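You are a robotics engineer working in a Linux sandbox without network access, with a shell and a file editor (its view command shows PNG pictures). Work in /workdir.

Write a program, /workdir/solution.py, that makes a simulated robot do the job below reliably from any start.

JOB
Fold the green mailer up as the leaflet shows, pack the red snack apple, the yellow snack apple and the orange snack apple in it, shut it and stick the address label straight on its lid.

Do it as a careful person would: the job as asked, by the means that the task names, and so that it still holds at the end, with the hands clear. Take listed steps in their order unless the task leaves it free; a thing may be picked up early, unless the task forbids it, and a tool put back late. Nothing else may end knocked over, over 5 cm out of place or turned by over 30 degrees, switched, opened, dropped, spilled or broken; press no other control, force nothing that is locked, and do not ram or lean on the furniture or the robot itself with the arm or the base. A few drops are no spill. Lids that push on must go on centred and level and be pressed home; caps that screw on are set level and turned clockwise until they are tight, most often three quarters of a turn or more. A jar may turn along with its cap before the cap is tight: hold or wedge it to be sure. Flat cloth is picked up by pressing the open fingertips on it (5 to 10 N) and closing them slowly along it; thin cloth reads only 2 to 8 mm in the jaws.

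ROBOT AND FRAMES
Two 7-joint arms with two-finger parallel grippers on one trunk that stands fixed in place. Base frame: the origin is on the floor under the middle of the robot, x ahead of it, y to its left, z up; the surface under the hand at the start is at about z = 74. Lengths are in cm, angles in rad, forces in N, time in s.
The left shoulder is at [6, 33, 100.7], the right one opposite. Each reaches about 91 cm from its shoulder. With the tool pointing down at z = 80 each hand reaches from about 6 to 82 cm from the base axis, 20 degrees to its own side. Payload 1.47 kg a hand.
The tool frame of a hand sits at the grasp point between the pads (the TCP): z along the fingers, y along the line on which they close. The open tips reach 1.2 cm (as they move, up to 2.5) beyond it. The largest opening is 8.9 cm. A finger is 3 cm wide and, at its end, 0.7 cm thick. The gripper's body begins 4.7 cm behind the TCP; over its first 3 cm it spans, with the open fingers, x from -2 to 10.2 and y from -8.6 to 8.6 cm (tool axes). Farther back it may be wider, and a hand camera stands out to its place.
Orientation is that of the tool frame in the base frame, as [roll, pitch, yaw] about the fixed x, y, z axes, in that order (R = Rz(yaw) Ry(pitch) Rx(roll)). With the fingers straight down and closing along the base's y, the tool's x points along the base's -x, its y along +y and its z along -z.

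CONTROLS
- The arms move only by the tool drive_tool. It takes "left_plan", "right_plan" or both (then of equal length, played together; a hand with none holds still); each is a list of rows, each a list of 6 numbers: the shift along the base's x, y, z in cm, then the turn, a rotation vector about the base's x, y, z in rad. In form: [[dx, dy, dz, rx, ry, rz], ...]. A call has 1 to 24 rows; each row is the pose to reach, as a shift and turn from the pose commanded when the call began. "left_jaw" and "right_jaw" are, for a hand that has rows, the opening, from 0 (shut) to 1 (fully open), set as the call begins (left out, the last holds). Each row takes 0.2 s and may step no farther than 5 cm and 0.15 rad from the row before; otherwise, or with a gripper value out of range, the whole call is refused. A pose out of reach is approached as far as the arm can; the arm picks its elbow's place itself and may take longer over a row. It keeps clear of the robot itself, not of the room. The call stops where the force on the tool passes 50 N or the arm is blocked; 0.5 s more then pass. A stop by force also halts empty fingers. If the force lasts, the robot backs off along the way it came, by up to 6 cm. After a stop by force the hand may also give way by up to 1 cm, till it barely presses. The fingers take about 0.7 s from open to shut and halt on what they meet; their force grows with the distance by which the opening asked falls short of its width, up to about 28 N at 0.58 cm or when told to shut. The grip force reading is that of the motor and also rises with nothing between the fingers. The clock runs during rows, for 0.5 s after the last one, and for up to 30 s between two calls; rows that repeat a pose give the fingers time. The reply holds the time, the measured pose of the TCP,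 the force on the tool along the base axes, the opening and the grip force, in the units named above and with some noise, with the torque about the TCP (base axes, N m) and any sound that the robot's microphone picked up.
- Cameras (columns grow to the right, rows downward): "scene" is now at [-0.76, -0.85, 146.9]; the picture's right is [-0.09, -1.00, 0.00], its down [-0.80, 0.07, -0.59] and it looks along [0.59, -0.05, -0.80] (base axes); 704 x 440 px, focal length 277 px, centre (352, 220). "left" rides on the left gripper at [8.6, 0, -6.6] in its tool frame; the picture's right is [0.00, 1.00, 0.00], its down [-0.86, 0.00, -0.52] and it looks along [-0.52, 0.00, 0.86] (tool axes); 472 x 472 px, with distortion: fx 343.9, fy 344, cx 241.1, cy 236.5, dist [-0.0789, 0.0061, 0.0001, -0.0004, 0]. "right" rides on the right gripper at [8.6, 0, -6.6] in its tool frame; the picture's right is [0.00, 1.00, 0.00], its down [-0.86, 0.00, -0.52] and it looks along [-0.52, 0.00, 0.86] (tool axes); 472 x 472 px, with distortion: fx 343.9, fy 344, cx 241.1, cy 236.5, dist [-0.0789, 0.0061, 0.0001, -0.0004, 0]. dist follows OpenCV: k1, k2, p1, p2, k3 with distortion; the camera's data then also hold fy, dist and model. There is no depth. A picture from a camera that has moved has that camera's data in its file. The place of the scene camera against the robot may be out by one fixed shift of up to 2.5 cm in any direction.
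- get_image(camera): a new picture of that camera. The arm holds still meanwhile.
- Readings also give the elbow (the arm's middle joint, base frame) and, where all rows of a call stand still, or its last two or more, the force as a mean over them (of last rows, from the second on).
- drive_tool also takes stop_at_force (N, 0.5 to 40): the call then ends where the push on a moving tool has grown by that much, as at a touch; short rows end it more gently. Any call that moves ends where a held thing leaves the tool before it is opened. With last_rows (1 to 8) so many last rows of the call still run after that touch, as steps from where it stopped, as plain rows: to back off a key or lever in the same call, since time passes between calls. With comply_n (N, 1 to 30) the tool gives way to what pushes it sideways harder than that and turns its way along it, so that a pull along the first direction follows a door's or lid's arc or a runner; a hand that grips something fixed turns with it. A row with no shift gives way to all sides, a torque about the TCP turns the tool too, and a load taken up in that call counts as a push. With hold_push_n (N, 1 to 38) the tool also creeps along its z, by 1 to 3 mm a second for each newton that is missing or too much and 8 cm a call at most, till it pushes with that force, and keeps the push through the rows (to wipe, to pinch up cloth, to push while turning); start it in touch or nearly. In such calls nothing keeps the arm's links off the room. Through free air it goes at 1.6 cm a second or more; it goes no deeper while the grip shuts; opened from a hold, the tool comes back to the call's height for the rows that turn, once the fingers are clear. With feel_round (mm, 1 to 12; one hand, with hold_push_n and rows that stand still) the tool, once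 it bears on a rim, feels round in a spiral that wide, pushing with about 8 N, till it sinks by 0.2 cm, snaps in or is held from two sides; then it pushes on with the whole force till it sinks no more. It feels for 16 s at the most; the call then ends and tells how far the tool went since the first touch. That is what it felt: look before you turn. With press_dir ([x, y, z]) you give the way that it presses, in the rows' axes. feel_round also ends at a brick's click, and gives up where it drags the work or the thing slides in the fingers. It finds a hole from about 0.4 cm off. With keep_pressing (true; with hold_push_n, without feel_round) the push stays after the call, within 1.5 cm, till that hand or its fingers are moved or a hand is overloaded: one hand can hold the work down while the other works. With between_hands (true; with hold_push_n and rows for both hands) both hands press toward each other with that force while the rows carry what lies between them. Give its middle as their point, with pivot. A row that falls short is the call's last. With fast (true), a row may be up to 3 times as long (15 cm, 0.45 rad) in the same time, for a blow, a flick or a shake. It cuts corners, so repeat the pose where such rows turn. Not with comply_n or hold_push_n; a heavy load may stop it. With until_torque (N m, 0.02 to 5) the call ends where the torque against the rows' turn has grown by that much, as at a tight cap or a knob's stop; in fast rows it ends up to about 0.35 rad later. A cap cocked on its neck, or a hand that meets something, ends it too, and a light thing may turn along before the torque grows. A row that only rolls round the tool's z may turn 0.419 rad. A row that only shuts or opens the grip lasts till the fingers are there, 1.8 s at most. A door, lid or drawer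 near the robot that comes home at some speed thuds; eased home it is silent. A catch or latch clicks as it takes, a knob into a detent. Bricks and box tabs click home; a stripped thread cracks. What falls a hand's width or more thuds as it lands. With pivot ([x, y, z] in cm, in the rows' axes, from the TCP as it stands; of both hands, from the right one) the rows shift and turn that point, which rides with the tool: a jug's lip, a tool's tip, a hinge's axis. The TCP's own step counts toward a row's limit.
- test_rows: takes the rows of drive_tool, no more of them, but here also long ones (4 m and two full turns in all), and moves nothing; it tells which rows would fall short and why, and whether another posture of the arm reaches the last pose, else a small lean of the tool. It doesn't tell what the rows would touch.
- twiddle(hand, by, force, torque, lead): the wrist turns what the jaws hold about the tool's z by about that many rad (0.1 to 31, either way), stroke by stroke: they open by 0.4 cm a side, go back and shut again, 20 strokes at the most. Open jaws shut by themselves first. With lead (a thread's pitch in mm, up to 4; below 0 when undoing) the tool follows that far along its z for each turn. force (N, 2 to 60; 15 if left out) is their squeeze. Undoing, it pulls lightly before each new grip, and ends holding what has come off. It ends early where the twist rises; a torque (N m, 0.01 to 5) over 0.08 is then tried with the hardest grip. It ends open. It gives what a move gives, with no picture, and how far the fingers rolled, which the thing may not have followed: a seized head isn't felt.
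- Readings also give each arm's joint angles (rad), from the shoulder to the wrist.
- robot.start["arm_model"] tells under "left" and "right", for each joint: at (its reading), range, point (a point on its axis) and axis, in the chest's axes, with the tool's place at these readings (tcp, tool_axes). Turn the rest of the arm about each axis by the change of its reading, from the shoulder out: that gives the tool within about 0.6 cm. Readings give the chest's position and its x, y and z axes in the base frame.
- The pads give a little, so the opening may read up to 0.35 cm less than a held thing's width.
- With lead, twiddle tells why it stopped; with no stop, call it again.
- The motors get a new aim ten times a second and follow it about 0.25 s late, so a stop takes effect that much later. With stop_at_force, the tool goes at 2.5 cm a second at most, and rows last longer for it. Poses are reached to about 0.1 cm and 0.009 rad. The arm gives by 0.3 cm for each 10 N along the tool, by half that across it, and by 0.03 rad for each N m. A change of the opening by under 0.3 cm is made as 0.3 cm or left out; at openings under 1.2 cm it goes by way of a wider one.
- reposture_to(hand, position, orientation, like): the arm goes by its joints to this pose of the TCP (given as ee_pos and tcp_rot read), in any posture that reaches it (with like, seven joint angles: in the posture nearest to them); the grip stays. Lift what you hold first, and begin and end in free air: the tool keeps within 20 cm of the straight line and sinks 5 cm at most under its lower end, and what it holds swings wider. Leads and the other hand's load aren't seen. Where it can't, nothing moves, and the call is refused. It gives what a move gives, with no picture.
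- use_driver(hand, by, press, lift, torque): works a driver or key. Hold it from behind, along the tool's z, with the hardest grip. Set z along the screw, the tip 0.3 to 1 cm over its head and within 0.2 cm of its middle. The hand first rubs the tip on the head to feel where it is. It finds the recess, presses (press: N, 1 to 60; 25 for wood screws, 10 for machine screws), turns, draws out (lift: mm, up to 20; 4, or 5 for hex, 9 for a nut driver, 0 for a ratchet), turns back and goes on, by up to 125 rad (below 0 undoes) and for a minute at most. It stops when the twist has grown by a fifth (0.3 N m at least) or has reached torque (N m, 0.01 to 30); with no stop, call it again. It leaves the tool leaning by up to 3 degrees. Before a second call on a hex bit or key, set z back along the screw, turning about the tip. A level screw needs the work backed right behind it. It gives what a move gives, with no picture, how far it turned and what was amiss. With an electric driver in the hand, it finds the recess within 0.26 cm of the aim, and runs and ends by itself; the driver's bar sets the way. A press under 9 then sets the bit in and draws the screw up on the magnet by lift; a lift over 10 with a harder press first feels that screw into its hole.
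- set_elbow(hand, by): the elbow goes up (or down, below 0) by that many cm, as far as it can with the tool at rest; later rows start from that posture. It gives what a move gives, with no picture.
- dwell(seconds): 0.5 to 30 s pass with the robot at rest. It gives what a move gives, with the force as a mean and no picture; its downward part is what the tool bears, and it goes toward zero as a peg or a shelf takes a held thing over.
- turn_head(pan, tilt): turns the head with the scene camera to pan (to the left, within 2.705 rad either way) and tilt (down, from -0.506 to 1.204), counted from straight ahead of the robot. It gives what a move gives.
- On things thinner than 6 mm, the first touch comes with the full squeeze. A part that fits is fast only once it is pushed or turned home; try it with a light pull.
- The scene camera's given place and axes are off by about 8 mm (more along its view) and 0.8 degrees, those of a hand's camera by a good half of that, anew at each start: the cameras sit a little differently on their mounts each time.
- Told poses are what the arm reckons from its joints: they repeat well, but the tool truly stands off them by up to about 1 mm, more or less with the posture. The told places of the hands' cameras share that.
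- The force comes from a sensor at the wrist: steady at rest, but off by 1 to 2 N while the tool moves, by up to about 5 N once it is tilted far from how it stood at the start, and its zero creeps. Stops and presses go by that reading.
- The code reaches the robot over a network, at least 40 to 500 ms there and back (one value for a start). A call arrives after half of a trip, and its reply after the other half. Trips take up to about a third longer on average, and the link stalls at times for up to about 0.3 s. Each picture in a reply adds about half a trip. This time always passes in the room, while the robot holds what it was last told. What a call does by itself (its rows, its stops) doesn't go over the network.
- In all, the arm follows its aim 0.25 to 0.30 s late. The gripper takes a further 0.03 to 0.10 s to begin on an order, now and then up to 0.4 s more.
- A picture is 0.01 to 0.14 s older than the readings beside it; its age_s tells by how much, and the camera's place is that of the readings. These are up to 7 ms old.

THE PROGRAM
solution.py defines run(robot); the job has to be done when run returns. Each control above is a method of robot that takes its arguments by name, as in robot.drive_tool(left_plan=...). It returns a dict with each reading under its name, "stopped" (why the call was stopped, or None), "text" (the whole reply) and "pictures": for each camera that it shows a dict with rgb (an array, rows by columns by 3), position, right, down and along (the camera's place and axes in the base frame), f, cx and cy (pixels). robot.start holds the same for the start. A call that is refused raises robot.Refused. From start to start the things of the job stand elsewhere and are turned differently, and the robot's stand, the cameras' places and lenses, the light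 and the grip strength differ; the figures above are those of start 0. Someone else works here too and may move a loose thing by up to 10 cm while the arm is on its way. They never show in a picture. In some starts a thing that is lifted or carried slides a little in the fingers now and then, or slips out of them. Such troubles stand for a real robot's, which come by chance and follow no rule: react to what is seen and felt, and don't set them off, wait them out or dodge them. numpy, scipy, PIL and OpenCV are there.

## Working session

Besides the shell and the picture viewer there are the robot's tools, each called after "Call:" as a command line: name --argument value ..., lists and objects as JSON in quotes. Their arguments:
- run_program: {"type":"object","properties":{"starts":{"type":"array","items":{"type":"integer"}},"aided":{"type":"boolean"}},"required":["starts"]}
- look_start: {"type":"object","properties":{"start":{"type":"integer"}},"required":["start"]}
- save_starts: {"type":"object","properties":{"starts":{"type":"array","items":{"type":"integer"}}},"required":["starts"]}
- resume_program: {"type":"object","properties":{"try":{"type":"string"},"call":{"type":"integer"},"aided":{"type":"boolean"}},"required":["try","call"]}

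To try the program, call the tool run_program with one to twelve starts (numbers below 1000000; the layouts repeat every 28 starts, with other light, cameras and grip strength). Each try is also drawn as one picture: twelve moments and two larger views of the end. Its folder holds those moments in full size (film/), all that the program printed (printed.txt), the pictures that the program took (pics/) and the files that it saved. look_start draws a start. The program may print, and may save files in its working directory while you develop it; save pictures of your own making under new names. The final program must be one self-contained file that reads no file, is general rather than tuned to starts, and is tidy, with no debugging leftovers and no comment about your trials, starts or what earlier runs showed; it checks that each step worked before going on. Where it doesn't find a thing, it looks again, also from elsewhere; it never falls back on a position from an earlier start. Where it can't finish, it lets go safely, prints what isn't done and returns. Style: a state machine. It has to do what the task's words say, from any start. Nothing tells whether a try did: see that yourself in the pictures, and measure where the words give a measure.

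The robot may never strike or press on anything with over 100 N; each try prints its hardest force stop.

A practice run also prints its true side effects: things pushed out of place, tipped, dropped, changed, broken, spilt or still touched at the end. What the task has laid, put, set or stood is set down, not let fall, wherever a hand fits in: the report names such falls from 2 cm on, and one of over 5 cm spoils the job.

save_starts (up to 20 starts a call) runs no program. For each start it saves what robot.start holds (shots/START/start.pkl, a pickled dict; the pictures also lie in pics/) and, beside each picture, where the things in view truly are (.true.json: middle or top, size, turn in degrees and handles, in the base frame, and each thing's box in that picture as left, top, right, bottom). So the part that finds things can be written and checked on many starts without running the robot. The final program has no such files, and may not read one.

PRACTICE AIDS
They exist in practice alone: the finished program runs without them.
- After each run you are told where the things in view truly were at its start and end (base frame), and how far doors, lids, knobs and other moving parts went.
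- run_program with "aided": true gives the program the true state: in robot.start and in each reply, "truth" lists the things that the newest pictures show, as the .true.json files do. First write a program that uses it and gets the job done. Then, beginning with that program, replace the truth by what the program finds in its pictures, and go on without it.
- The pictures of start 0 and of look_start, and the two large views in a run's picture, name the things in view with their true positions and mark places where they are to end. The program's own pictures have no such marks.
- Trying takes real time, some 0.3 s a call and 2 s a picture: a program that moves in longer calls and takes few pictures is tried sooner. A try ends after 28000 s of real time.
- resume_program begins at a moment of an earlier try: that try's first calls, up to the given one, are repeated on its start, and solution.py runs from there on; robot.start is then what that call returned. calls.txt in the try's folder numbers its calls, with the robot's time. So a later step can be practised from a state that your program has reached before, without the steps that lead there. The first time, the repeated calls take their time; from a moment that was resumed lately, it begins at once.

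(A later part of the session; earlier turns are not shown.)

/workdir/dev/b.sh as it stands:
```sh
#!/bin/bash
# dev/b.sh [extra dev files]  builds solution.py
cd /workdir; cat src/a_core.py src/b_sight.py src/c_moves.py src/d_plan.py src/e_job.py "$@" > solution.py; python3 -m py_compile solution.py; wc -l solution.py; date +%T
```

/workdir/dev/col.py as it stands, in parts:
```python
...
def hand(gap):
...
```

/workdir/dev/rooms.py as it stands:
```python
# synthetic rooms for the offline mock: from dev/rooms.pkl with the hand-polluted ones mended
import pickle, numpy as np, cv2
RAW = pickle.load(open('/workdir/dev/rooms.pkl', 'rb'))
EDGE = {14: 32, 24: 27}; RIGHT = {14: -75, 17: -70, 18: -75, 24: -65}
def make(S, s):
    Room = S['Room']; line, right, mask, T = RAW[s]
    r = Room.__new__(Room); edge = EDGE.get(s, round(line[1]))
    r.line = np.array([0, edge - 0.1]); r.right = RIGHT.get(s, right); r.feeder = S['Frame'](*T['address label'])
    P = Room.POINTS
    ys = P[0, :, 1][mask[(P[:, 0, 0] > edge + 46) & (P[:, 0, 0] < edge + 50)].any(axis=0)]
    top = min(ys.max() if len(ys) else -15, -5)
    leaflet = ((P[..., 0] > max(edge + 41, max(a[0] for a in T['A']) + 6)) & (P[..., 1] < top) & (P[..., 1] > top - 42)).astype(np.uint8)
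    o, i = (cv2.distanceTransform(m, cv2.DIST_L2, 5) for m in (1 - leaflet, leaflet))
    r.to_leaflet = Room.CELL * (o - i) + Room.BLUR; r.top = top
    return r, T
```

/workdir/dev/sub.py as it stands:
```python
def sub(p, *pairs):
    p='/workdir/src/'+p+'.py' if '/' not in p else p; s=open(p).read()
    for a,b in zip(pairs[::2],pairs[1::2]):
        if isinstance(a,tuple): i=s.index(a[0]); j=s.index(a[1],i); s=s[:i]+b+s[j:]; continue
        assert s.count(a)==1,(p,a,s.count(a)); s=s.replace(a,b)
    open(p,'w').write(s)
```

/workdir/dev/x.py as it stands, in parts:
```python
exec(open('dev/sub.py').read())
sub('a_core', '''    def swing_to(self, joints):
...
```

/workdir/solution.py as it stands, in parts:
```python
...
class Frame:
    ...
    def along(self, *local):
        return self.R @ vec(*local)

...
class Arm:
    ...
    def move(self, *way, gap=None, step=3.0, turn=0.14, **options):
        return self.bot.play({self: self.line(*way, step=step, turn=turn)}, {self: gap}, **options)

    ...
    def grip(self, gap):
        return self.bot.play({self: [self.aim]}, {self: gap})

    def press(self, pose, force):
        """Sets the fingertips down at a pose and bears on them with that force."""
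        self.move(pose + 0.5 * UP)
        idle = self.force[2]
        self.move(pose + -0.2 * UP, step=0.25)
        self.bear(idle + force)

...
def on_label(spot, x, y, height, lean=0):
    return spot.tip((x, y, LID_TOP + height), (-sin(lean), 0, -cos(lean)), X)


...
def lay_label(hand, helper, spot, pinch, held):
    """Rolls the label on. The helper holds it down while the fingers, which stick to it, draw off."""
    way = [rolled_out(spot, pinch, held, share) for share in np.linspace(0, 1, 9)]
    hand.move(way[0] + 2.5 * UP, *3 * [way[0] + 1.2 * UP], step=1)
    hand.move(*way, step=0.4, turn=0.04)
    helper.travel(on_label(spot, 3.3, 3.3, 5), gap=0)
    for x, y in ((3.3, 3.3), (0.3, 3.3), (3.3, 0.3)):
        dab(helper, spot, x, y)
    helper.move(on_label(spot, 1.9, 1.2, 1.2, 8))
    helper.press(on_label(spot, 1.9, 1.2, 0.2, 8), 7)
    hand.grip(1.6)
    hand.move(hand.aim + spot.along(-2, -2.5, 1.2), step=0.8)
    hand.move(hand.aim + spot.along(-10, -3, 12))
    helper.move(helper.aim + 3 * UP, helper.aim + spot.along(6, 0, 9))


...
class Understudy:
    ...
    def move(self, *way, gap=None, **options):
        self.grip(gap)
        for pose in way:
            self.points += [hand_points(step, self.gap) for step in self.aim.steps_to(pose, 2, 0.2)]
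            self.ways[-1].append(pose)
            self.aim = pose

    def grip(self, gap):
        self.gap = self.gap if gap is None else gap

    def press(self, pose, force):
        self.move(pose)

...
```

```bash
cd /workdir && python3 - <<'EOF'
exec(open('dev/sub.py').read())
sub('c_moves', '''    """Rolls the label on. The helper holds it down while the fingers, which stick to it, draw off."""''',
 '''    """Rolls the label on. The helper holds it down while the fingers, which stick to it, draw straight away."""''')
sub('c_moves', '''    helper.press(on_label(spot, 1.9, 1.2, 0.2, 8), 7)
    hand.grip(1.6)
    hand.move(hand.aim + spot.along(-2, -2.5, 1.2), step=0.8)
    hand.move(hand.aim + spot.along(-10, -3, 12))''', '''    helper.press(on_label(spot, 1.9, 1.2, 0.2, 8), 12)
    hand.grip(1.6)
    hand.move(hand.aim + spot.along(-2.6, -1.95, 1.2), step=0.8)
    hand.move(hand.aim + spot.along(-9.4, -3.55, 12))''')
EOF
dev/b.sh; diff solution.py solution_ctx15a.py.bak; cat dev/mockall.sh; (OMP_NUM_THREADS=1 timeout 200 python3 dev/mock2.py 16 14 | tail -8) & (OMP_NUM_THREADS=1 timeout 200 python3 dev/mock2.py 18 24 | tail -8); wait
```

```text
2421 solution.py
03:46:19
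1407c1407
<     """Rolls the label on. The helper holds it down while the fingers, which stick to it, draw straight away."""
---
>     """Rolls the label on. The helper holds it down while the fingers, which stick to it, draw off."""
1415c1415
<     helper.press(on_label(spot, 1.9, 1.2, 0.2, 8), 12)
---
>     helper.press(on_label(spot, 1.9, 1.2, 0.2, 8), 7)
1417,1418c1417,1418
<     hand.move(hand.aim + spot.along(-2.6, -1.95, 1.2), step=0.8)
<     hand.move(hand.aim + spot.along(-9.4, -3.55, 12))
---
>     hand.move(hand.aim + spot.along(-2, -2.5, 1.2), step=0.8)
>     hand.move(hand.aim + spot.along(-10, -3, 12))
#!/bin/bash
cd /workdir; (python3 dev/mock2.py $(seq 0 2 27) > /tmp/m0.txt 2>&1 & python3 dev/mock2.py $(seq 1 2 27) > /tmp/m1.txt 2>&1; wait)
cat /tmp/m0.txt /tmp/m1.txt | sed -E 's/^ +back wall.*(close.*)/     \1/; s/: sim.*parks/ parks/; s/ cpu.*//' | tr -s ' ' | tr '\n' ' ' | sed 's/== /\n/g' | cut -c1-260; echo
== 16: sim 968s calls 393 pics 143 parks 2 cpu 35s 
     back wallr(40,-4) front walll(40,-4) Rears(48,-6) Lears(48,-10) Lflap(42,-18) Llatch(48,-10) Rflap(48,0) Rlatch(48,0) pack(48,0) close(45,-18,-100)
     stick/lay_label/dab: hands 3.86
     stick/lay_label: hands 3.71
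== 14: sim 932s calls 375 pics 140 parks 1 cpu 40s 
     back wallr(40,-6) front walll(40,-6) Rears(48,-12) Lears(48,-16) Lflap(42,-18) Llatch(48,-10) Rflap(48,0) Rlatch(48,0) pack(48,0) close(45,-18,-100)
     stick/lay_label/dab: hands 3.86
     stick/lay_label: hands 3.71
     back wallr(40,-22) front walll(40,-22) Rears(42,-24) Lears(39,-28) Lflap(54,-24,-110) Llatch(48,-16) Rflap(51,-10,-100) Rlatch(51,-10,-100) pack(48,-10) close(48,-12,-100)
     stick/lay_label/dab: hands 3.69
     stick/lay_label: hands 3.60
     stick/lay_label: l room 0.36
== 24: sim 967s calls 393 pics 143 parks 2 cpu 41s 
     back wallr(35,0) front walll(35,0) Rears(48,-4) Lears(48,-10) Lflap(45,-20) Llatch(48,-10) Rflap(48,0) Rlatch(48,0) pack(48,0) close(45,-18,-100)
     stick/lay_label/dab: hands 3.86
     stick/lay_label: hands 3.71
```

```bash
cd /workdir && grep -A8 "== 18" /tmp/m0.txt; grep -h "lay_label: l room" /tmp/m0.txt /tmp/m1.txt; ls -la /tmp/m0.txt; cat dev/mock2.py | head -90
```

```text
== 18: sim 1019s calls 415 pics 153 parks 3 cpu 36s 
     back wallr(40,-22) front walll(40,-22) Rears(42,-24) Lears(39,-28) Lflap(54,-24,-110) Llatch(48,-16) Rflap(51,-10,-100) Rlatch(51,-10,-100) pack(48,-10) close(48,-12,-100)
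     stick/lay_label/dab: hands 3.69
     stick/lay_label: hands 3.60
     stick/lay_label: l room 0.54
== 20: sim 968s calls 397 pics 142 parks 3 cpu 37s 
     back wallr(35,0) front walll(35,0) Rears(45,-4) Lears(45,-10) Lflap(45,-10) Llatch(45,-10) Rflap(48,0) Rlatch(48,0) pack(48,0) close(48,-8,-100)
     stick/lay_label/dab: hands 3.69
     stick/lay_label: hands 3.60
     stick/lay_label: l room 0.54
-rw-r--r-- 1 agent agent 3859 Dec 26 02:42 /tmp/m0.txt
# whole-job kinematic mock: python3 dev/mock2.py [-v] starts...
import sys, time, pickle, traceback, collections; sys.path.insert(0, 'dev')
import rooms, numpy as np
from scipy.spatial.transform import Rotation
np.set_printoptions(precision=1, suppress=True, linewidth=170)
SRC = ''.join(open(f'src/{n}.py').read() for n in ('a_core', 'b_sight', 'c_moves', 'd_plan', 'e_job'))
VERB = '-v' in sys.argv
def one(s):
    S = {}; exec(compile(SRC, 'sol', 'exec'), S)
    Pose, spin, tb, hp, apart = S['Pose'], S['spin'], S['turn_between'], S['hand_points'], S['apart']
    room, T = rooms.make(S, s); st = pickle.load(open(f'shots/{s}/start.pkl', 'rb')); H = ('left', 'right')
    inside = []; apples = [np.array(a[:2]) for a in T['A']]; warns = collections.OrderedDict(); times = collections.OrderedDict()
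    class Mock:
        class Refused(Exception): pass
        def __init__(m):
            m.start = st; m.K = {h: S['Kinematics'](st['arm_model'][h], np.array(st['chest position'])) for h in H}
            m.P = {h: Pose(st[h + '_ee_pos'], Rotation.from_euler('xyz', st[h + '_tcp_rot']).as_matrix()) for h in H}
            m.q = {h: np.array(st[h + '_joint angles']) for h in H}; m.gap = {h: 8.89 for h in H}; m.t = 0; m.n = 0; m.pics = 0; m.held = {}
        def rep(m):
            d = {'time': round(m.t, 1), 'stopped': None, 'text': ''}
            for h in H: d.update({h + '_ee_pos': m.P[h].p, h + '_tcp_rot': Rotation.from_matrix(m.P[h].R).as_euler('xyz'), h + '_wrist_force': [0, 0, 0], h + '_finger_gap': m.gap[h], h + '_joint angles': m.q[h].copy(), h + '_elbow': m.K[h].chain(m.q[h])[1][3]})
            return d
        def reposture_to(m, hand, position, orientation, like):
            m.P[hand] = Pose(position, Rotation.from_euler('xyz', orientation).as_matrix()); m.q[hand] = np.array(like); return m.rep()
        def dwell(m, seconds): return m.rep()
        def set_elbow(m, hand, by): return m.rep()
        def drive_tool(m, **kw):
            m.n += 1; P0 = dict(m.P); names = [f.name for f in traceback.extract_stack() if f.filename == 'sol']
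            where = '/'.join(n for n in names if n not in ('run', 'play', 'ask', 'move', '<lambda>', 'grip', 'approach', 'ready', 'together'))
            if 'bear' in names: return m.rep()
            n = max(len(kw.get(h + '_plan', [])) for h in H); assert n <= 24
            def warn(k, v): 
                key = (where, k); warns[key] = min(warns.get(key, 99), v)
            for h in H:
                if h + '_jaw' in kw:
                    g = kw[h + '_jaw'] * 8.89
                    if g == 0:
                        if 'take_apple' in names:
                            i = int(np.argmin([np.linalg.norm(a - m.P[h].p[:2]) for a in apples])); m.held[h] = m.P[h].R.T @ (np.r_[apples.pop(i), 76.65] - m.P[h].p); g = 5.2
                        elif 'grip_lid' in names: g = .3
                        elif 'grip_wing' in names: g = .69
                        elif 'latch_side' in names: g = .93; job.bot.clicks += 1
                    elif h in m.held:
                        a = (m.P[h].p + m.P[h].R @ m.held.pop(h))[:2]
                        if 'park' not in names: inside.append(a)
                        if 'park' in names: apples.append(a); print('     parked', a) if VERB else 0; m.parks = getattr(m, 'parks', 0) + 1
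                    m.gap[h] = g
            for i in range(n):
                for h in H:
                    if h + '_plan' not in kw: continue
                    r = np.array(kw[h + '_plan'][i]); p = Pose(P0[h].p + r[:3], spin(r[3:]) @ P0[h].R)
                    assert np.linalg.norm(p.p - m.P[h].p) <= 5.0001 and np.linalg.norm(tb(m.P[h].R, p.R)) <= .15001, ('row too long', where, i)
                    m.P[h] = p; q, e = m.K[h].refine(p, m.q[h], 5); m.q[h] = q
                    if e > .02: warn(h[0] + ' IK', -e)
                    if '-q' in sys.argv and 'slide' in names and h == 'left': print(m.n, where[-30:], p.p, p.R[:, 0], q, round(e, 3))
                    if q[5] < .1: warn(h[0] + ' J6', q[5])
                    if abs(q[6]) > 2.98: warn(h[0] + ' J7', -abs(q[6]))
                    if abs(q[4]) > 2.9: warn(h[0] + ' J5', -abs(q[4]))
                    pts = hp(p, m.gap[h]); c = m.K[h].chain(q)[1][3:, 1].min() - 7 - room.right + 10
                    if c < 3: warn(h[0] + ' wall', c)
                    c = room.clearance(pts)
                    if c < .8 and 'peel_label' not in names: warn(h[0] + ' room', c)
                    if 'travel' in names and job.room:
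                        c = apart(pts, S['MAILER'].surface(job.eyes.state))
                        if c < 1.8: warn(h[0] + ' mailer', c)
                    if apples and 'take_apple' not in names and 'set_apple_down' not in names and 'park' != names[-4]:
                        c = apart(pts, [(*a, 76.65) for a in apples]) - 2.65
                        if c < .7: warn(h[0] + ' apple', c)
                    low = pts[pts[:, 0] > room.edge(0) - .5]
                    if len(low) and low[:, 2].min() < 73.6: warn(h[0] + ' table', low[:, 2].min() - 74)
                c = apart(*(hp(m.P[h], m.gap[h]) for h in H))
                if c < 4: warn('hands', c); VERB and print('   hands', m.n, i, round(c, 1), where, [job.eyes.box.local(m.P[h].p) for h in H])
                seg = {h: (lambda c: np.r_[np.linspace(c[3], c[4], 8), np.linspace(c[4], c[6], 4), np.linspace(c[6], m.P[h].back(8).p, 4)])(m.K[h].chain(m.q[h])[1]) for h in H}
                c = apart(*seg.values())
                if c < 14: warn('arms', c)
            dt = .2 * n * (2 if 'stop_at_force' in kw else 1) + .8; m.t += dt; times[names[2] if names[2] != '<lambda>' else names[3]] = times.get(names[2] if names[2] != '<lambda>' else names[3], 0) + dt
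            return m.rep()
    m = Mock(); E = S['Eyes']; S['Arm'].bear = lambda *a: None
    class V: pass
    def view(self, c): m.pics += 1; return V()
    def track(self, arms, loose=()):
        m.pics += 1 + len(arms); self.state = {**self.state, **(self.shapes or [{}])[0]}; self.views = [V(), V()]
        if arms: self.shapes = []
        return self.box
    E.view, E.track, E.calibrate = view, track, lambda self, v: None
    S['spot_blank'] = lambda v, st: dict(zip(('x', 'y', 'yaw'), np.array(T['green mailer'])))
    S['spot_label'] = lambda v, st: dict(zip(('x', 'y', 'yaw'), T['address label']))
    S['yellowness'] = lambda v, st, a: np.sin(37 * a[0] + 11 * a[1])
    S['spot_apples'] = lambda v, st: [a.copy() for a in apples + inside]
    S['feeder_has_left'] = lambda *a: False; S['Room'] = lambda *a: room; S['LABEL'].fit = lambda st, *a: (st, 99)
```

```bash
cd /workdir && python3 - <<'EOF'
exec(open('dev/sub.py').read())
sub('c_moves', 'spot.along(-2.6, -1.95, 1.2)', 'spot.along(-2.4, -1.8, 1.3)')
sub('c_moves', 'spot.along(-9.4, -3.55, 12)', 'spot.along(-9.6, -3.7, 12)')
EOF
dev/b.sh; (OMP_NUM_THREADS=1 timeout 200 python3 dev/mock2.py 18 | tail -8) & (OMP_NUM_THREADS=1 timeout 200 python3 dev/mock2.py 3 | tail -8); wait; rm -rf src_ctx16a; cp -r src src_ctx16a; cp solution.py solution_ctx16a.py.bak
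```

```text
2421 solution.py
03:48:04
== 18: sim 1019s calls 415 pics 153 parks 3 cpu 49s 
     back wallr(40,-22) front walll(40,-22) Rears(42,-24) Lears(39,-28) Lflap(54,-24,-110) Llatch(48,-16) Rflap(51,-10,-100) Rlatch(51,-10,-100) pack(48,-10) close(48,-12,-100)
     stick/lay_label/dab: hands 3.69
     stick/lay_label: hands 3.60
     stick/lay_label: l room 0.50
== 3: sim 951s calls 384 pics 146 parks 1 cpu 55s 
     back wallr(45,-4) front walll(45,-4) Rears(48,-4) Lears(48,-10) Lflap(45,-20) Llatch(48,-10) Rflap(48,0) Rlatch(48,0) pack(48,0) close(48,-8,-100)
     stick/lay_label/dab: hands 3.69
     stick/lay_label: hands 3.60
```

Call:
run_program --starts '[240,238,248,226,227,224,234,245,250,229,236,244]' --aided false

```text
start 240: the program ran to its end; ended at 1117 s after 576 calls; force stops 0; side effects: none; picture: runs/069_start240/film.png
truly, at the start (base frame, cm): green mailer middle [53.4, -0.9, 74.1], turned -107.0 degrees; snack apple middle [44.3, -44.3, 76.5], turned -83.0 degrees; green mailer inside top [53.8, -1.0, 74.3], turned -107.0 degrees; snack apple middle [58.2, -43.0, 76.6], turned -16.0 degrees; snack apple middle [60.1, -35.2, 76.6], turned 97.0 degrees; address label middle [45.8, 29.1, 81.5], turned -68.0 degrees; green mailer right inner wall middle [47.2, -21.2, 74.1], turned to 0.0 degrees (shut 90.0, open 0.0); green mailer front wall middle [44.4, 1.9, 74.1], turned to 0.0 degrees (shut 90.0, open 0.0); green mailer right wall top middle [48.3, -17.7, 74.1], turned to 0.0 degrees (shut 90.0, open 0.0); green mailer left front ear middle [48.2, 13.9, 74.1], turned to -0.0 degrees (shut 90.0, open 0.0); green mailer right outer wall middle [49.4, -14.1, 74.1], turned to -0.0 degrees (shut 90.0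, open 0.0); green mailer right front ear middle [40.9, -10.3, 74.1], turned to -0.0 degrees (shut 90.0, open 0.0); green mailer left outer wall middle [57.4, 12.4, 74.1], turned to -0.0 degrees (shut 90.0, open 0.0); green mailer right back ear middle [58.5, -15.6, 74.1], turned to 0.0 degrees (shut 90.0, open 0.0); green mailer back wall middle [62.3, -3.6, 74.1], turned to -0.0 degrees (shut 90.0, open 0.0); green mailer left wall top middle [58.5, 16.0, 74.1], turned to 0.0 degrees (shut 90.0, open 0.0)
truly, at the end (base frame, cm): address label middle [45.0, -19.3, 81.0], turned -102.0 degrees; green mailer right wall top middle [43.0, -27.3, 81.0], turned to 90.8 degrees (shut 90.0, open 0.0); green mailer right lid wing middle [43.3, -26.4, 78.2], turned to 93.6 degrees (shut 90.0, open 0.0); green mailer right outer wall middle [42.9, -27.6, 77.6], turned to 89.6 degrees (shut 90.0, open 0.0); green mailer right inner wall middle [43.1, -26.9, 77.6], turned to 88.6 degrees (shut 90.0, open 0.0); label feeder middle [48.8, 30.3, 77.7], turned -67.0 degrees; green mailer lid middle [45.3, -17.6, 80.8], turned to 91.5 degrees (shut 90.0, open 0.0); green mailer front wall middle [39.5, -16.2, 77.6], turned to 89.4 degrees (shut 90.0, open 0.0); green mailer tuck flap middle [39.8, -16.3, 77.5], turned to 88.1 degrees (shut 90.0, open 0.0); green mailer back wall middle [50.9, -18.9, 77.6], turned to 90.8 degrees (shut 90.0, open 0.0)
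truly, parts that move: green mailer right inner wall turns from 90 (shut) to 0 (open) degrees: 0 at the start, 0 to 109 on the way, 88.6 at the end; green mailer front wall turns from 90 (shut) to 0 (open) degrees: 0 at the start, -3.6 to 161.6 on the way, 89.4 at the end; green mailer right wall top turns from 90 (shut) to 0 (open) degrees: 0 at the start, 0 to 99.5 on the way, 90.8 at the end; green mailer left front ear turns from 90 (shut) to 0 (open) degrees: -0 at the start, -78.8 to 172 on the way, 89.5 at the end; green mailer right outer wall turns from 90 (shut) to 0 (open) degrees: -0 at the start, -0 to 90.4 on the way, 89.6 at the end; green mailer right front ear turns from 90 (shut) to 0 (open) degrees: -0 at the start, -78.8 to 172 on the way, 89.5 at the end; green mailer left outer wall turns from 90 (shut) to 0 (open) degrees: -0 at the start, -0 to 90.4 on the way, 89.6 at the end; green mailer right back ear turns from 90 (shut) to 0 (open) degrees: 0 at the start, 0 to 172 on the way, 89.5 at the end
The mailer is folded, packed, shut and labelled.

start 238: the program ran to its end; ended at 979 s after 570 calls; force stops 0; side effects: none; picture: runs/069_start238/film.png
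truly, at the start (base frame, cm): green mailer middle [50.5, -9.0, 74.1], turned -92.0 degrees; snack apple middle [48.9, -54.8, 76.5], turned 156.0 degrees; green mailer inside top [50.9, -9.1, 74.3], turned -92.0 degrees; snack apple middle [50.7, -44.4, 76.6], turned 49.0 degrees; snack apple middle [61.1, -47.5, 76.6], turned -100.0 degrees; address label middle [48.4, 23.8, 81.5], turned -77.0 degrees; green mailer left front ear middle [41.7, 3.9, 74.1], turned to -0.0 degrees (shut 90.0, open 0.0); green mailer left outer wall middle [51.0, 4.7, 74.1], turned to -0.0 degrees (shut 90.0, open 0.0); green mailer left wall top middle [51.1, 8.5, 74.1], turned to 0.0 degrees (shut 90.0, open 0.0); green mailer right inner wall middle [49.7, -30.3, 74.1], turned to 0.0 degrees (shut 90.0, open 0.0); green mailer front wall middle [41.1, -8.7, 74.1], turned to 0.0 degrees (shut 90.0, open 0.0); green mailer left inner wall middle [51.3, 12.2, 74.1], turned to 0.0 degrees (shut 90.0, open 0.0); green mailer left back ear middle [60.2, 3.2, 74.1], turned to 0.0 degrees (shut 90.0, open 0.0); green mailer right wall top middle [49.8, -26.6, 74.1], turned to 0.0 degrees (shut 90.0, open 0.0); green mailer back wall middle [59.8, -9.4, 74.1], turned to -0.0 degrees (shut 90.0, open 0.0); label feeder middle [51.6, 24.6, 77.7], turned -77.0 degrees
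truly, at the end (base frame, cm): address label middle [45.6, -19.5, 81.0], turned -99.0 degrees; green mailer right wall top middle [44.2, -27.9, 81.1], turned to 89.2 degrees (shut 90.0, open 0.0); green mailer right lid wing middle [44.5, -26.9, 78.2], turned to 93.2 degrees (shut 90.0, open 0.0); green mailer right outer wall middle [44.1, -28.2, 77.6], turned to 89.6 degrees (shut 90.0, open 0.0); green mailer right inner wall middle [44.3, -27.5, 77.7], turned to 90.2 degrees (shut 90.0, open 0.0); green mailer lid middle [45.9, -18.0, 80.8], turned to 91.5 degrees (shut 90.0, open 0.0); label feeder middle [51.6, 24.5, 77.7], turned -77.0 degrees; green mailer front wall middle [39.9, -17.0, 77.6], turned to 89.4 degrees (shut 90.0, open 0.0); green mailer tuck flap middle [40.3, -17.1, 77.5], turned to 88.1 degrees (shut 90.0, open 0.0); green mailer back wall middle [51.6, -18.9, 77.6], turned to 90.8 degrees (shut 90.0, open 0.0)
truly, parts that move: green mailer left front ear turns from 90 (shut) to 0 (open) degrees: -0 at the start, -78.7 to 172 on the way, 89.5 at the end; green mailer left outer wall turns from 90 (shut) to 0 (open) degrees: -0 at the start, -0 to 90.4 on the way, 89.6 at the end; green mailer left wall top turns from 90 (shut) to 0 (open) degrees: 0 at the start, 0 to 99.5 on the way, 85.7 at the end; green mailer right inner wall turns from 90 (shut) to 0 (open) degrees: 0 at the start, 0 to 109 on the way, 90.2 at the end; green mailer front wall turns from 90 (shut) to 0 (open) degrees: 0 at the start, -4 to 161.6 on the way, 89.4 at the end; green mailer left inner wall turns from 90 (shut) to 0 (open) degrees: 0 at the start, 0 to 108.9 on the way, 93.7 at the end; green mailer left back ear turns from 90 (shut) to 0 (open) degrees: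 0 at the start, 0 to 172 on the way, 89.5 at the end; green mailer right wall top turns from 90 (shut) to 0 (open) degrees: 0 at the start, 0 to 99.6 on the way, 89.2 at the end
The mailer is folded, packed, shut and labelled.

start 248: the program ran to its end; ended at 1139 s after 591 calls; force stops 0; side effects: none; picture: runs/069_start248/film.png
truly, at the start (base frame, cm): green mailer middle [45.7, -2.2, 74.1], turned -62.0 degrees; snack apple middle [33.9, -42.3, 76.5], turned 123.0 degrees; green mailer inside top [46.1, -2.0, 74.3], turned -62.0 degrees; snack apple middle [45.1, -45.6, 76.6], turned 44.0 degrees; snack apple middle [59.6, -33.3, 76.6], turned -159.0 degrees; address label middle [44.1, 30.5, 81.5], turned -75.0 degrees; green mailer back wall middle [54.0, 2.2, 74.1], turned to -0.0 degrees (shut 90.0, open 0.0); green mailer left back ear middle [48.0, 13.3, 74.1], turned to 0.0 degrees (shut 90.0, open 0.0); green mailer lid middle [62.1, 6.4, 74.1], turned to -0.0 degrees (shut 90.0, open 0.0); green mailer right back ear middle [59.7, -9.1, 74.1], turned to 0.0 degrees (shut 90.0, open 0.0); green mailer left outer wall middle [39.3, 10.0, 74.1], turned to -0.0 degrees (shut 90.0, open 0.0); green mailer front wall middle [37.5, -6.6, 74.1], turned to 0.0 degrees (shut 90.0, open 0.0); green mailer right outer wall middle [52.1, -14.4, 74.1], turned to -0.0 degrees (shut 90.0, open 0.0); green mailer left lid wing middle [56.6, 16.9, 74.1], turned to 0.0 degrees (shut 90.0, open 0.0); green mailer left wall top middle [37.5, 13.3, 74.1], turned to 0.0 degrees (shut 90.0, open 0.0); green mailer right lid wing middle [67.6, -4.0, 74.1], turned to 0.0 degrees (shut 90.0, open 0.0)
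truly, at the end (base frame, cm): address label middle [44.5, -19.5, 81.0], turned -102.0 degrees; green mailer right wall top middle [42.9, -27.6, 81.0], turned to 91.4 degrees (shut 90.0, open 0.0); green mailer right lid wing middle [43.2, -26.7, 78.3], turned to 94.1 degrees (shut 90.0, open 0.0); green mailer right outer wall middle [42.8, -27.9, 77.6], turned to 89.6 degrees (shut 90.0, open 0.0); green mailer right front ear middle [39.6, -27.0, 77.5], turned to 89.5 degrees (shut 90.0, open 0.0); label feeder middle [47.3, 31.2, 77.7], turned -74.0 degrees; green mailer right inner wall middle [42.9, -27.2, 77.6], turned to 88.0 degrees (shut 90.0, open 0.0); green mailer lid middle [44.9, -17.8, 80.8], turned to 91.5 degrees (shut 90.0, open 0.0); green mailer front wall middle [39.0, -16.6, 77.6], turned to 89.4 degrees (shut 90.0, open 0.0); green mailer tuck flap middle [39.3, -16.7, 77.5], turned to 88.1 degrees (shut 90.0, open 0.0); green mailer back wall middle [50.6, -18.9, 77.6], turned to 90.8 degrees (shut 90.0, open 0.0)
truly, parts that move: green mailer back wall turns from 90 (shut) to 0 (open) degrees: -0 at the start, -0.6 to 122.1 on the way, 90.8 at the end; green mailer left back ear turns from 90 (shut) to 0 (open) degrees: 0 at the start, 0 to 172 on the way, 89.5 at the end; green mailer lid turns from 90 (shut) to 0 (open) degrees: -0 at the start, -1.7 to 91.5 on the way, 91.5 at the end; green mailer right back ear turns from 90 (shut) to 0 (open) degrees: 0 at the start, 0 to 172 on the way, 89.5 at the end; green mailer left outer wall turns from 90 (shut) to 0 (open) degrees: -0 at the start, -0 to 90.4 on the way, 89.6 at the end; green mailer front wall turns from 90 (shut) to 0 (open) degrees: 0 at the start, -3.8 to 161.5 on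 the way, 89.4 at the end; green mailer right outer wall turns from 90 (shut) to 0 (open) degrees: -0 at the start, -0 to 90.4 on the way, 89.6 at the end; green mailer left lid wing turns from 90 (shut) to 0 (open) degrees: 0 at the start, -2.2 to 172 on the way, 93.3 at the end
The mailer is folded, packed, shut and labelled.

start 226: the program ran to its end; ended at 952 s after 552 calls; force stops 0; side effects: none; picture: runs/069_start226/film.png
truly, at the start (base frame, cm): green mailer middle [46.7, 5.4, 74.1], turned -102.0 degrees; snack apple middle [56.3, -20.4, 76.5], turned -96.0 degrees; green mailer inside top [47.1, 5.4, 74.3], turned -102.0 degrees; snack apple middle [39.7, -33.9, 76.6], turned 71.0 degrees; snack apple middle [66.0, -25.4, 76.6], turned 25.0 degrees; address label middle [55.3, 37.2, 81.5], turned -70.0 degrees; green mailer left front ear middle [40.3, 19.7, 74.1], turned to -0.0 degrees (shut 90.0, open 0.0); green mailer left outer wall middle [49.6, 18.9, 74.1], turned to -0.0 degrees (shut 90.0, open 0.0); green mailer left wall top middle [50.3, 22.7, 74.1], turned to 0.0 degrees (shut 90.0, open 0.0); green mailer right inner wall middle [42.3, -15.4, 74.1], turned to 0.0 degrees (shut 90.0, open 0.0); green mailer left inner wall middle [51.1, 26.3, 74.1], turned to 0.0 degrees (shut 90.0, open 0.0); green mailer front wall middle [37.6, 7.4, 74.1], turned to 0.0 degrees (shut 90.0, open 0.0); green mailer right wall top middle [43.1, -11.8, 74.1], turned to 0.0 degrees (shut 90.0, open 0.0); green mailer left back ear middle [58.3, 15.9, 74.1], turned to 0.0 degrees (shut 90.0, open 0.0); green mailer right outer wall middle [43.9, -8.1, 74.1], turned to -0.0 degrees (shut 90.0, open 0.0); green mailer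 back wall middle [55.9, 3.5, 74.1], turned to -0.0 degrees (shut 90.0, open 0.0)
truly, at the end (base frame, cm): address label middle [48.3, -10.0, 81.0], turned -100.0 degrees; green mailer right wall top middle [46.6, -18.0, 81.1], turned to 87.9 degrees (shut 90.0, open 0.0); label feeder middle [58.6, 38.3, 77.7], turned -69.0 degrees; green mailer right outer wall middle [46.6, -18.3, 77.6], turned to 89.6 degrees (shut 90.0, open 0.0); green mailer right lid wing middle [47.0, -17.0, 78.2], turned to 93.7 degrees (shut 90.0, open 0.0); green mailer right inner wall middle [46.7, -17.6, 77.7], turned to 91.5 degrees (shut 90.0, open 0.0)
truly, parts that move: green mailer left front ear turns from 90 (shut) to 0 (open) degrees: -0 at the start, -78.7 to 172 on the way, 89.5 at the end; green mailer left outer wall turns from 90 (shut) to 0 (open) degrees: -0 at the start, -0 to 90.4 on the way, 89.6 at the end; green mailer left wall top turns from 90 (shut) to 0 (open) degrees: 0 at the start, 0 to 99.4 on the way, 87.3 at the end; green mailer right inner wall turns from 90 (shut) to 0 (open) degrees: 0 at the start, 0 to 109.1 on the way, 91.5 at the end; green mailer left inner wall turns from 90 (shut) to 0 (open) degrees: 0 at the start, 0 to 109 on the way, 92.1 at the end; green mailer front wall turns from 90 (shut) to 0 (open) degrees: 0 at the start, -4 to 161.6 on the way, 89.4 at the end; green mailer right wall top turns from 90 (shut) to 0 (open) degrees: 0 at the start, 0 to 99.7 on the way, 87.9 at the end; green mailer left back ear turns from 90 (shut) to 0 (open) degrees: 0 at the start, 0 to 172 on the way, 89.5 at the end
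The mailer is folded, packed, shut and labelled.

start 227: the program ran to its end; ended at 1032 s after 583 calls; force stops 0; side effects: none; picture: runs/069_start227/film.png
truly, at the start (base frame, cm): green mailer middle [59.0, -9.3, 74.1], turned 42.0 degrees; snack apple middle [55.5, -49.3, 76.5], turned 77.0 degrees; green mailer inside top [58.7, -9.0, 74.3], turned 42.0 degrees; snack apple middle [48.0, -28.7, 76.6], turned -61.0 degrees; snack apple middle [55.7, -41.2, 76.6], turned 178.0 degrees; address label middle [47.7, 31.8, 81.5], turned -108.0 degrees; green mailer lid middle [46.5, 4.4, 74.1], turned to -0.0 degrees (shut 90.0, open 0.0); green mailer back wall middle [52.6, -2.4, 74.1], turned to -0.0 degrees (shut 90.0, open 0.0); green mailer left lid wing middle [37.8, -3.6, 74.1], turned to 0.0 degrees (shut 90.0, open 0.0); green mailer tuck flap middle [40.5, 10.9, 74.1], turned to -0.0 degrees (shut 90.0, open 0.0); green mailer left back ear middle [43.4, -11.1, 74.1], turned to 0.0 degrees (shut 90.0, open 0.0); green mailer left inner wall middle [43.2, -23.7, 74.1], turned to 0.0 degrees (shut 90.0, open 0.0); green mailer right lid wing middle [55.1, 12.3, 74.1], turned to 0.0 degrees (shut 90.0, open 0.0); green mailer left wall top middle [46.0, -21.2, 74.1], turned to 0.0 degrees (shut 90.0, open 0.0); green mailer right back ear middle [62.1, 6.0, 74.1], turned to 0.0 degrees (shut 90.0, open 0.0); green mailer left front ear middle [55.9, -24.7, 74.1], turned to -0.0 degrees (shut 90.0, open 0.0)
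truly, at the end (base frame, cm): address label middle [47.5, -9.6, 81.0], turned -100.0 degrees; green mailer right wall top middle [46.0, -17.9, 81.1], turned to 82.6 degrees (shut 90.0, open 0.0); label feeder middle [50.8, 30.7, 77.7], turned -108.0 degrees; green mailer right outer wall middle [45.9, -18.2, 77.6], turned to 89.6 degrees (shut 90.0, open 0.0); green mailer right lid wing middle [46.3, -17.0, 78.2], turned to 92.5 degrees (shut 90.0, open 0.0); green mailer right inner wall middle [46.0, -17.5, 77.7], turned to 96.7 degrees (shut 90.0, open 0.0)
truly, parts that move: green mailer lid turns from 90 (shut) to 0 (open) degrees: -0 at the start, -1.6 to 91.5 on the way, 91.5 at the end; green mailer back wall turns from 90 (shut) to 0 (open) degrees: -0 at the start, -0.5 to 122 on the way, 90.8 at the end; green mailer left lid wing turns from 90 (shut) to 0 (open) degrees: 0 at the start, -1.3 to 172 on the way, 92.4 at the end; green mailer tuck flap turns from 90 (shut) to 0 (open) degrees: -0 at the start, -0 to 113.6 on the way, 88.1 at the end; green mailer left back ear turns from 90 (shut) to 0 (open) degrees: 0 at the start, 0 to 172 on the way, 89.5 at the end; green mailer left inner wall turns from 90 (shut) to 0 (open) degrees: 0 at the start, 0 to 109.3 on the way, 92.5 at the end; green mailer right lid wing turns from 90 (shut) to 0 (open) degrees: 0 at the start, -2.3 to 172 on the way, 92.5 at the end; green mailer left wall top turns from 90 (shut) to 0 (open) degrees: 0 at the start, 0 to 97.9 on the way, 86.9 at the end
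The mailer is folded, packed, shut and labelled.

start 224: the program ran to its end; ended at 1029 s after 576 calls; force stops 0; side effects: none; picture: runs/069_start224/film.png
truly, at the start (base frame, cm): green mailer middle [45.1, -10.2, 74.1], turned -107.0 degrees; snack apple middle [42.8, -41.4, 76.5], turned -7.0 degrees; green mailer inside top [45.4, -10.4, 74.3], turned -107.0 degrees; snack apple middle [51.9, -41.7, 76.6], turned 180.0 degrees; snack apple middle [63.5, -30.9, 76.6], turned 178.0 degrees; address label middle [57.5, 27.6, 81.5], turned -112.0 degrees; green mailer left wall top middle [50.3, 6.5, 74.1], turned to 0.0 degrees (shut 90.0, open 0.0); green mailer left outer wall middle [49.2, 2.9, 74.1], turned to -0.0 degrees (shut 90.0, open 0.0); green mailer left front ear middle [40.0, 4.6, 74.1], turned to -0.0 degrees (shut 90.0, open 0.0); green mailer left inner wall middle [51.4, 10.1, 74.1], turned to 0.0 degrees (shut 90.0, open 0.0); green mailer left back ear middle [57.6, -0.9, 74.1], turned to 0.0 degrees (shut 90.0, open 0.0); green mailer right inner wall middle [38.7, -30.6, 74.1], turned to 0.0 degrees (shut 90.0, open 0.0); green mailer front wall middle [36.2, -7.5, 74.1], turned to 0.0 degrees (shut 90.0, open 0.0); green mailer right wall top middle [39.8, -27.0, 74.1], turned to 0.0 degrees (shut 90.0, open 0.0); green mailer right back ear middle [50.1, -25.0, 74.1], turned to 0.0 degrees (shut 90.0, open 0.0); label feeder middle [60.6, 26.3, 77.7], turned -112.0 degrees
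truly, at the end (base frame, cm): address label middle [48.0, -9.2, 81.0], turned -100.0 degrees; green mailer right wall top middle [46.5, -17.3, 81.1], turned to 87.5 degrees (shut 90.0, open 0.0); green mailer right outer wall middle [46.4, -17.6, 77.6], turned to 89.6 degrees (shut 90.0, open 0.0); green mailer right lid wing middle [46.8, -16.5, 78.2], turned to 91.4 degrees (shut 90.0, open 0.0); green mailer right inner wall middle [46.6, -16.9, 77.7], turned to 91.9 degrees (shut 90.0, open 0.0)
truly, parts that move: green mailer left wall top turns from 90 (shut) to 0 (open) degrees: 0 at the start, -0.1 to 99.5 on the way, 81.3 at the end; green mailer left outer wall turns from 90 (shut) to 0 (open) degrees: -0 at the start, -0 to 90.4 on the way, 89.7 at the end; green mailer left front ear turns from 90 (shut) to 0 (open) degrees: -0 at the start, -78.8 to 172 on the way, 89.5 at the end; green mailer left inner wall turns from 90 (shut) to 0 (open) degrees: 0 at the start, -0.1 to 109.1 on the way, 98 at the end; green mailer left back ear turns from 90 (shut) to 0 (open) degrees: 0 at the start, 0 to 172 on the way, 89.5 at the end; green mailer right inner wall turns from 90 (shut) to 0 (open) degrees: 0 at the start, 0 to 108.8 on the way, 91.9 at the end; green mailer front wall turns from 90 (shut) to 0 (open) degrees: 0 at the start, -3.9 to 161.7 on the way, 89.4 at the end; green mailer right wall top turns from 90 (shut) to 0 (open) degrees: 0 at the start, 0 to 99.7 on the way, 87.5 at the end
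The mailer is folded, packed, shut and labelled.

start 234: the program ran to its end; ended at 1005 s after 598 calls; force stops 0; side effects: none; picture: runs/069_start234/film.png
truly, at the start (base frame, cm): green mailer middle [69.5, -5.5, 74.1], turned 62.0 degrees; snack apple middle [49.8, -27.0, 76.5], turned 2.0 degrees; green mailer inside top [69.1, -5.3, 74.3], turned 62.0 degrees; snack apple middle [44.2, -12.8, 76.6], turned 127.0 degrees; snack apple middle [61.6, -42.1, 76.6], turned -170.0 degrees; address label middle [48.1, 32.6, 81.5], turned -81.0 degrees; green mailer tuck flap middle [45.2, 7.3, 74.1], turned to -0.0 degrees (shut 90.0, open 0.0); green mailer left inner wall middle [59.5, -24.3, 74.1], turned to 0.0 degrees (shut 90.0, open 0.0); green mailer left wall top middle [61.3, -21.0, 74.1], turned to 0.0 degrees (shut 90.0, open 0.0); green mailer lid middle [53.1, 3.2, 74.1], turned to -0.0 degrees (shut 90.0, open 0.0); green mailer left back ear middle [55.4, -12.3, 74.1], turned to 0.0 degrees (shut 90.0, open 0.0); green mailer right lid wing middle [58.5, 13.6, 74.1], turned to 0.0 degrees (shut 90.0, open 0.0); label feeder middle [51.3, 33.1, 77.7], turned -81.0 degrees; green mailer left lid wing middle [47.6, -7.2, 74.1], turned to 0.0 degrees (shut 90.0, open 0.0); green mailer left outer wall middle [63.0, -17.7, 74.1], turned to -0.0 degrees (shut 90.0, open 0.0); green mailer back wall middle [61.2, -1.1, 74.1], turned to -0.0 degrees (shut 90.0, open 0.0)
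truly, at the end (base frame, cm): address label middle [48.0, -9.5, 81.0], turned -102.0 degrees; label feeder middle [51.3, 32.9, 77.7], turned -79.0 degrees; green mailer right wall top middle [46.4, -17.4, 81.1], turned to 85.6 degrees (shut 90.0, open 0.0); green mailer right outer wall middle [46.4, -17.7, 77.6], turned to 89.6 degrees (shut 90.0, open 0.0); green mailer right front ear middle [43.2, -16.8, 77.5], turned to 89.5 degrees (shut 90.0, open 0.0); green mailer right lid wing middle [46.8, -16.6, 78.2], turned to 92.0 degrees (shut 90.0, open 0.0); green mailer right inner wall middle [46.5, -17.1, 77.7], turned to 93.8 degrees (shut 90.0, open 0.0)
truly, parts that move: green mailer tuck flap turns from 90 (shut) to 0 (open) degrees: -0 at the start, -0 to 111.9 on the way, 88.1 at the end; green mailer left inner wall turns from 90 (shut) to 0 (open) degrees: 0 at the start, 0 to 109.2 on the way, 96.4 at the end; green mailer left wall top turns from 90 (shut) to 0 (open) degrees: 0 at the start, 0 to 99 on the way, 82.9 at the end; green mailer lid turns from 90 (shut) to 0 (open) degrees: -0 at the start, -1.6 to 91.5 on the way, 91.5 at the end; green mailer left back ear turns from 90 (shut) to 0 (open) degrees: 0 at the start, 0 to 172 on the way, 89.5 at the end; green mailer right lid wing turns from 90 (shut) to 0 (open) degrees: 0 at the start, -3.2 to 172 on the way, 92 at the end; green mailer left lid wing turns from 90 (shut) to 0 (open) degrees: 0 at the start, -1.6 to 172 on the way, 92.1 at the end; green mailer left outer wall turns from 90 (shut) to 0 (open) degrees: -0 at the start, -0 to 90.4 on the way, 89.6 at the end
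slide: the right arm cannot reach [73. -0. 85.]
The mailer is folded, packed, shut and labelled.

start 245: the program ran to its end; ended at 1061 s after 578 calls; force stops 0; side effects: none; picture: runs/069_start245/film.png
truly, at the start (base frame, cm): green mailer middle [44.4, -6.9, 74.1], turned -81.0 degrees; snack apple middle [38.9, -33.6, 76.5], turned 82.0 degrees; green mailer inside top [44.8, -6.9, 74.3], turned -81.0 degrees; snack apple middle [56.2, -36.6, 76.6], turned -17.0 degrees; snack apple middle [46.6, -33.0, 76.7], turned -4.0 degrees; address label middle [47.7, 37.4, 81.5], turned -111.0 degrees; green mailer right inner wall middle [47.7, -28.0, 74.1], turned to -0.0 degrees (shut 90.0, open 0.0); green mailer right wall top middle [47.1, -24.3, 74.2], turned to -0.0 degrees (shut 90.0, open 0.0); green mailer left wall top middle [41.7, 10.5, 74.1], turned to 0.0 degrees (shut 90.0, open 0.0); green mailer left outer wall middle [42.3, 6.7, 74.1], turned to -0.0 degrees (shut 90.0, open 0.0); green mailer left inner wall middle [41.1, 14.1, 74.1], turned to 0.0 degrees (shut 90.0, open 0.0); green mailer left front ear middle [33.3, 4.1, 74.1], turned to -0.0 degrees (shut 90.0, open 0.0); green mailer right outer wall middle [46.5, -20.6, 74.2], turned to 0.0 degrees (shut 90.0, open 0.0); green mailer right front ear middle [37.3, -20.8, 74.1], turned to -0.0 degrees (shut 90.0, open 0.0); green mailer left back ear middle [51.6, 7.0, 74.1], turned to 0.0 degrees (shut 90.0, open 0.0); green mailer front wall middle [35.2, -8.4, 74.1], turned to 0.0 degrees (shut 90.0, open 0.0)
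truly, at the end (base frame, cm): address label middle [48.0, -9.9, 81.0], turned -100.0 degrees; label feeder middle [50.8, 36.2, 77.7], turned -110.0 degrees; green mailer right wall top middle [46.3, -18.1, 81.1], turned to 86.9 degrees (shut 90.0, open 0.0); green mailer right outer wall middle [46.3, -18.4, 77.6], turned to 89.6 degrees (shut 90.0, open 0.0); green mailer right lid wing middle [46.6, -17.1, 78.3], turned to 93.9 degrees (shut 90.0, open 0.0); green mailer right inner wall middle [46.4, -17.7, 77.7], turned to 92.5 degrees (shut 90.0, open 0.0)
truly, parts that move: green mailer right inner wall turns from 90 (shut) to 0 (open) degrees: -0 at the start, -0 to 108.8 on the way, 92.5 at the end; green mailer right wall top turns from 90 (shut) to 0 (open) degrees: -0 at the start, -0 to 99.5 on the way, 86.9 at the end; green mailer left wall top turns from 90 (shut) to 0 (open) degrees: 0 at the start, 0 to 99.2 on the way, 89.1 at the end; green mailer left outer wall turns from 90 (shut) to 0 (open) degrees: -0 at the start, -0 to 90.4 on the way, 89.6 at the end; green mailer left inner wall turns from 90 (shut) to 0 (open) degrees: 0 at the start, 0 to 108.7 on the way, 90.3 at the end; green mailer left front ear turns from 90 (shut) to 0 (open) degrees: -0 at the start, -78 to 172 on the way, 89.5 at the end; green mailer right outer wall turns from 90 (shut) to 0 (open) degrees: 0 at the start, 0 to 90.4 on the way, 89.6 at the end; green mailer right front ear turns from 90 (shut) to 0 (open) degrees: -0 at the start, -78 to 172 on the way, 89.5 at the end
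The mailer is folded, packed, shut and labelled.

start 250: the program ran to its end; ended at 1009 s after 596 calls; force stops 1, the hardest at 50 N; side effects: none; picture: runs/069_start250/film.png
truly, at the start (base frame, cm): green mailer middle [47.5, -12.9, 74.1], turned -80.0 degrees; snack apple middle [43.6, -35.5, 76.5], turned -87.0 degrees; green mailer inside top [47.9, -12.8, 74.3], turned -80.0 degrees; snack apple middle [54.1, -42.8, 76.6], turned 97.0 degrees; snack apple middle [71.3, -25.4, 76.7], turned -132.0 degrees; address label middle [66.7, 29.9, 81.5], turned -107.0 degrees; green mailer left inner wall middle [43.7, 8.1, 74.1], turned to 0.0 degrees (shut 90.0, open 0.0); green mailer left wall top middle [44.4, 4.4, 74.1], turned to 0.0 degrees (shut 90.0, open 0.0); green mailer left outer wall middle [45.0, 0.7, 74.1], turned to -0.0 degrees (shut 90.0, open 0.0); green mailer left back ear middle [54.3, 1.2, 74.1], turned to 0.0 degrees (shut 90.0, open 0.0); green mailer left lid wing middle [63.7, 2.0, 74.1], turned to 0.0 degrees (shut 90.0, open 0.0); green mailer left front ear middle [36.2, -2.1, 74.1], turned to -0.0 degrees (shut 90.0, open 0.0); green mailer back wall middle [56.7, -11.2, 74.1], turned to -0.0 degrees (shut 90.0, open 0.0); green mailer right front ear middle [40.6, -26.9, 74.1], turned to -0.0 degrees (shut 90.0, open 0.0); green mailer right inner wall middle [51.2, -33.9, 74.1], turned to 0.0 degrees (shut 90.0, open 0.0); green mailer right wall top middle [50.6, -30.2, 74.1], turned to 0.0 degrees (shut 90.0, open 0.0)
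truly, at the end (base frame, cm): address label middle [47.8, -9.1, 81.0], turned -100.0 degrees; green mailer right wall top middle [46.4, -17.2, 81.1], turned to 89.5 degrees (shut 90.0, open 0.0); green mailer right outer wall middle [46.3, -17.5, 77.6], turned to 89.6 degrees (shut 90.0, open 0.0); green mailer right lid wing middle [46.7, -16.4, 78.2], turned to 90.8 degrees (shut 90.0, open 0.0); green mailer right inner wall middle [46.4, -16.8, 77.7], turned to 89.9 degrees (shut 90.0, open 0.0)
truly, parts that move: green mailer left inner wall turns from 90 (shut) to 0 (open) degrees: 0 at the start, 0 to 110.1 on the way, 97.7 at the end; green mailer left wall top turns from 90 (shut) to 0 (open) degrees: 0 at the start, 0 to 99.2 on the way, 81.6 at the end; green mailer left outer wall turns from 90 (shut) to 0 (open) degrees: -0 at the start, -0 to 90.6 on the way, 89.7 at the end; green mailer left back ear turns from 90 (shut) to 0 (open) degrees: 0 at the start, 0 to 172 on the way, 89.5 at the end; green mailer left lid wing turns from 90 (shut) to 0 (open) degrees: 0 at the start, -0.9 to 172 on the way, 92.3 at the end; green mailer left front ear turns from 90 (shut) to 0 (open) degrees: -0 at the start, -78.8 to 172 on the way, 89.5 at the end; green mailer back wall turns from 90 (shut) to 0 (open) degrees: -0 at the start, -0.6 to 121.6 on the way, 90.8 at the end; green mailer right front ear turns from 90 (shut) to 0 (open) degrees: -0 at the start, -78.8 to 172 on the way, 89.5 at the end
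left ears: stopped in row 10 (left hand): the force on the tool passed its limit at 50 N (the readings are from after the stop); the commanded pose is now the measured one
The mailer is folded, packed, shut and labelled.

start 229: the program ran to its end; ended at 1016 s after 570 calls; force stops 0; side effects: none; picture: runs/069_start229/film.png
truly, at the start (base frame, cm): green mailer middle [48.0, 0.6, 74.1], turned -100.0 degrees; snack apple middle [61.3, -31.2, 76.5], turned -174.0 degrees; green mailer inside top [48.4, 0.5, 74.3], turned -100.0 degrees; snack apple middle [60.8, -19.5, 76.6], turned 10.0 degrees; snack apple middle [39.1, -28.8, 76.6], turned 54.0 degrees; address label middle [64.3, 38.0, 81.5], turned -124.0 degrees; green mailer right inner wall middle [44.4, -20.4, 74.1], turned to 0.0 degrees (shut 90.0, open 0.0); green mailer right wall top middle [45.1, -16.8, 74.1], turned to 0.0 degrees (shut 90.0, open 0.0); green mailer left front ear middle [41.1, 14.6, 74.1], turned to -0.0 degrees (shut 90.0, open 0.0); green mailer left outer wall middle [50.4, 14.2, 74.1], turned to -0.0 degrees (shut 90.0, open 0.0); green mailer right outer wall middle [45.7, -13.0, 74.1], turned to -0.0 degrees (shut 90.0, open 0.0); green mailer left wall top middle [51.0, 17.9, 74.1], turned to 0.0 degrees (shut 90.0, open 0.0); green mailer right front ear middle [36.8, -10.3, 74.1], turned to -0.0 degrees (shut 90.0, open 0.0); green mailer left inner wall middle [51.7, 21.6, 74.1], turned to 0.0 degrees (shut 90.0, open 0.0); green mailer front wall middle [38.9, 2.2, 74.1], turned to 0.0 degrees (shut 90.0, open 0.0); green mailer right back ear middle [55.0, -13.4, 74.1], turned to 0.0 degrees (shut 90.0, open 0.0)
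truly, at the end (base frame, cm): address label middle [48.6, -9.4, 81.0], turned -101.0 degrees; green mailer right wall top middle [47.0, -17.5, 81.1], turned to 87.4 degrees (shut 90.0, open 0.0); green mailer right front ear middle [43.8, -16.9, 77.5], turned to 89.5 degrees (shut 90.0, open 0.0); green mailer right outer wall middle [47.0, -17.8, 77.6], turned to 89.6 degrees (shut 90.0, open 0.0); green mailer right lid wing middle [47.3, -16.6, 78.2], turned to 92.6 degrees (shut 90.0, open 0.0); green mailer right inner wall middle [47.1, -17.1, 77.7], turned to 92.0 degrees (shut 90.0, open 0.0)
truly, parts that move: green mailer right inner wall turns from 90 (shut) to 0 (open) degrees: 0 at the start, 0 to 106.3 on the way, 92 at the end; green mailer right wall top turns from 90 (shut) to 0 (open) degrees: 0 at the start, 0 to 99.7 on the way, 87.4 at the end; green mailer left front ear turns from 90 (shut) to 0 (open) degrees: -0 at the start, -78.2 to 172 on the way, 89.5 at the end; green mailer left outer wall turns from 90 (shut) to 0 (open) degrees: -0 at the start, -0 to 90.5 on the way, 89.6 at the end; green mailer right outer wall turns from 90 (shut) to 0 (open) degrees: -0 at the start, -0 to 90.4 on the way, 89.6 at the end; green mailer left wall top turns from 90 (shut) to 0 (open) degrees: 0 at the start, 0 to 98.8 on the way, 87.8 at the end; green mailer right front ear turns from 90 (shut) to 0 (open) degrees: -0 at the start, -78.2 to 172 on the way, 89.5 at the end; green mailer left inner wall turns from 90 (shut) to 0 (open) degrees: 0 at the start, 0 to 109.4 on the way, 91.6 at the end
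The mailer is folded, packed, shut and labelled.

start 236: the program ran to its end; ended at 1035 s after 581 calls; force stops 0; side effects: none; picture: runs/069_start236/film.png
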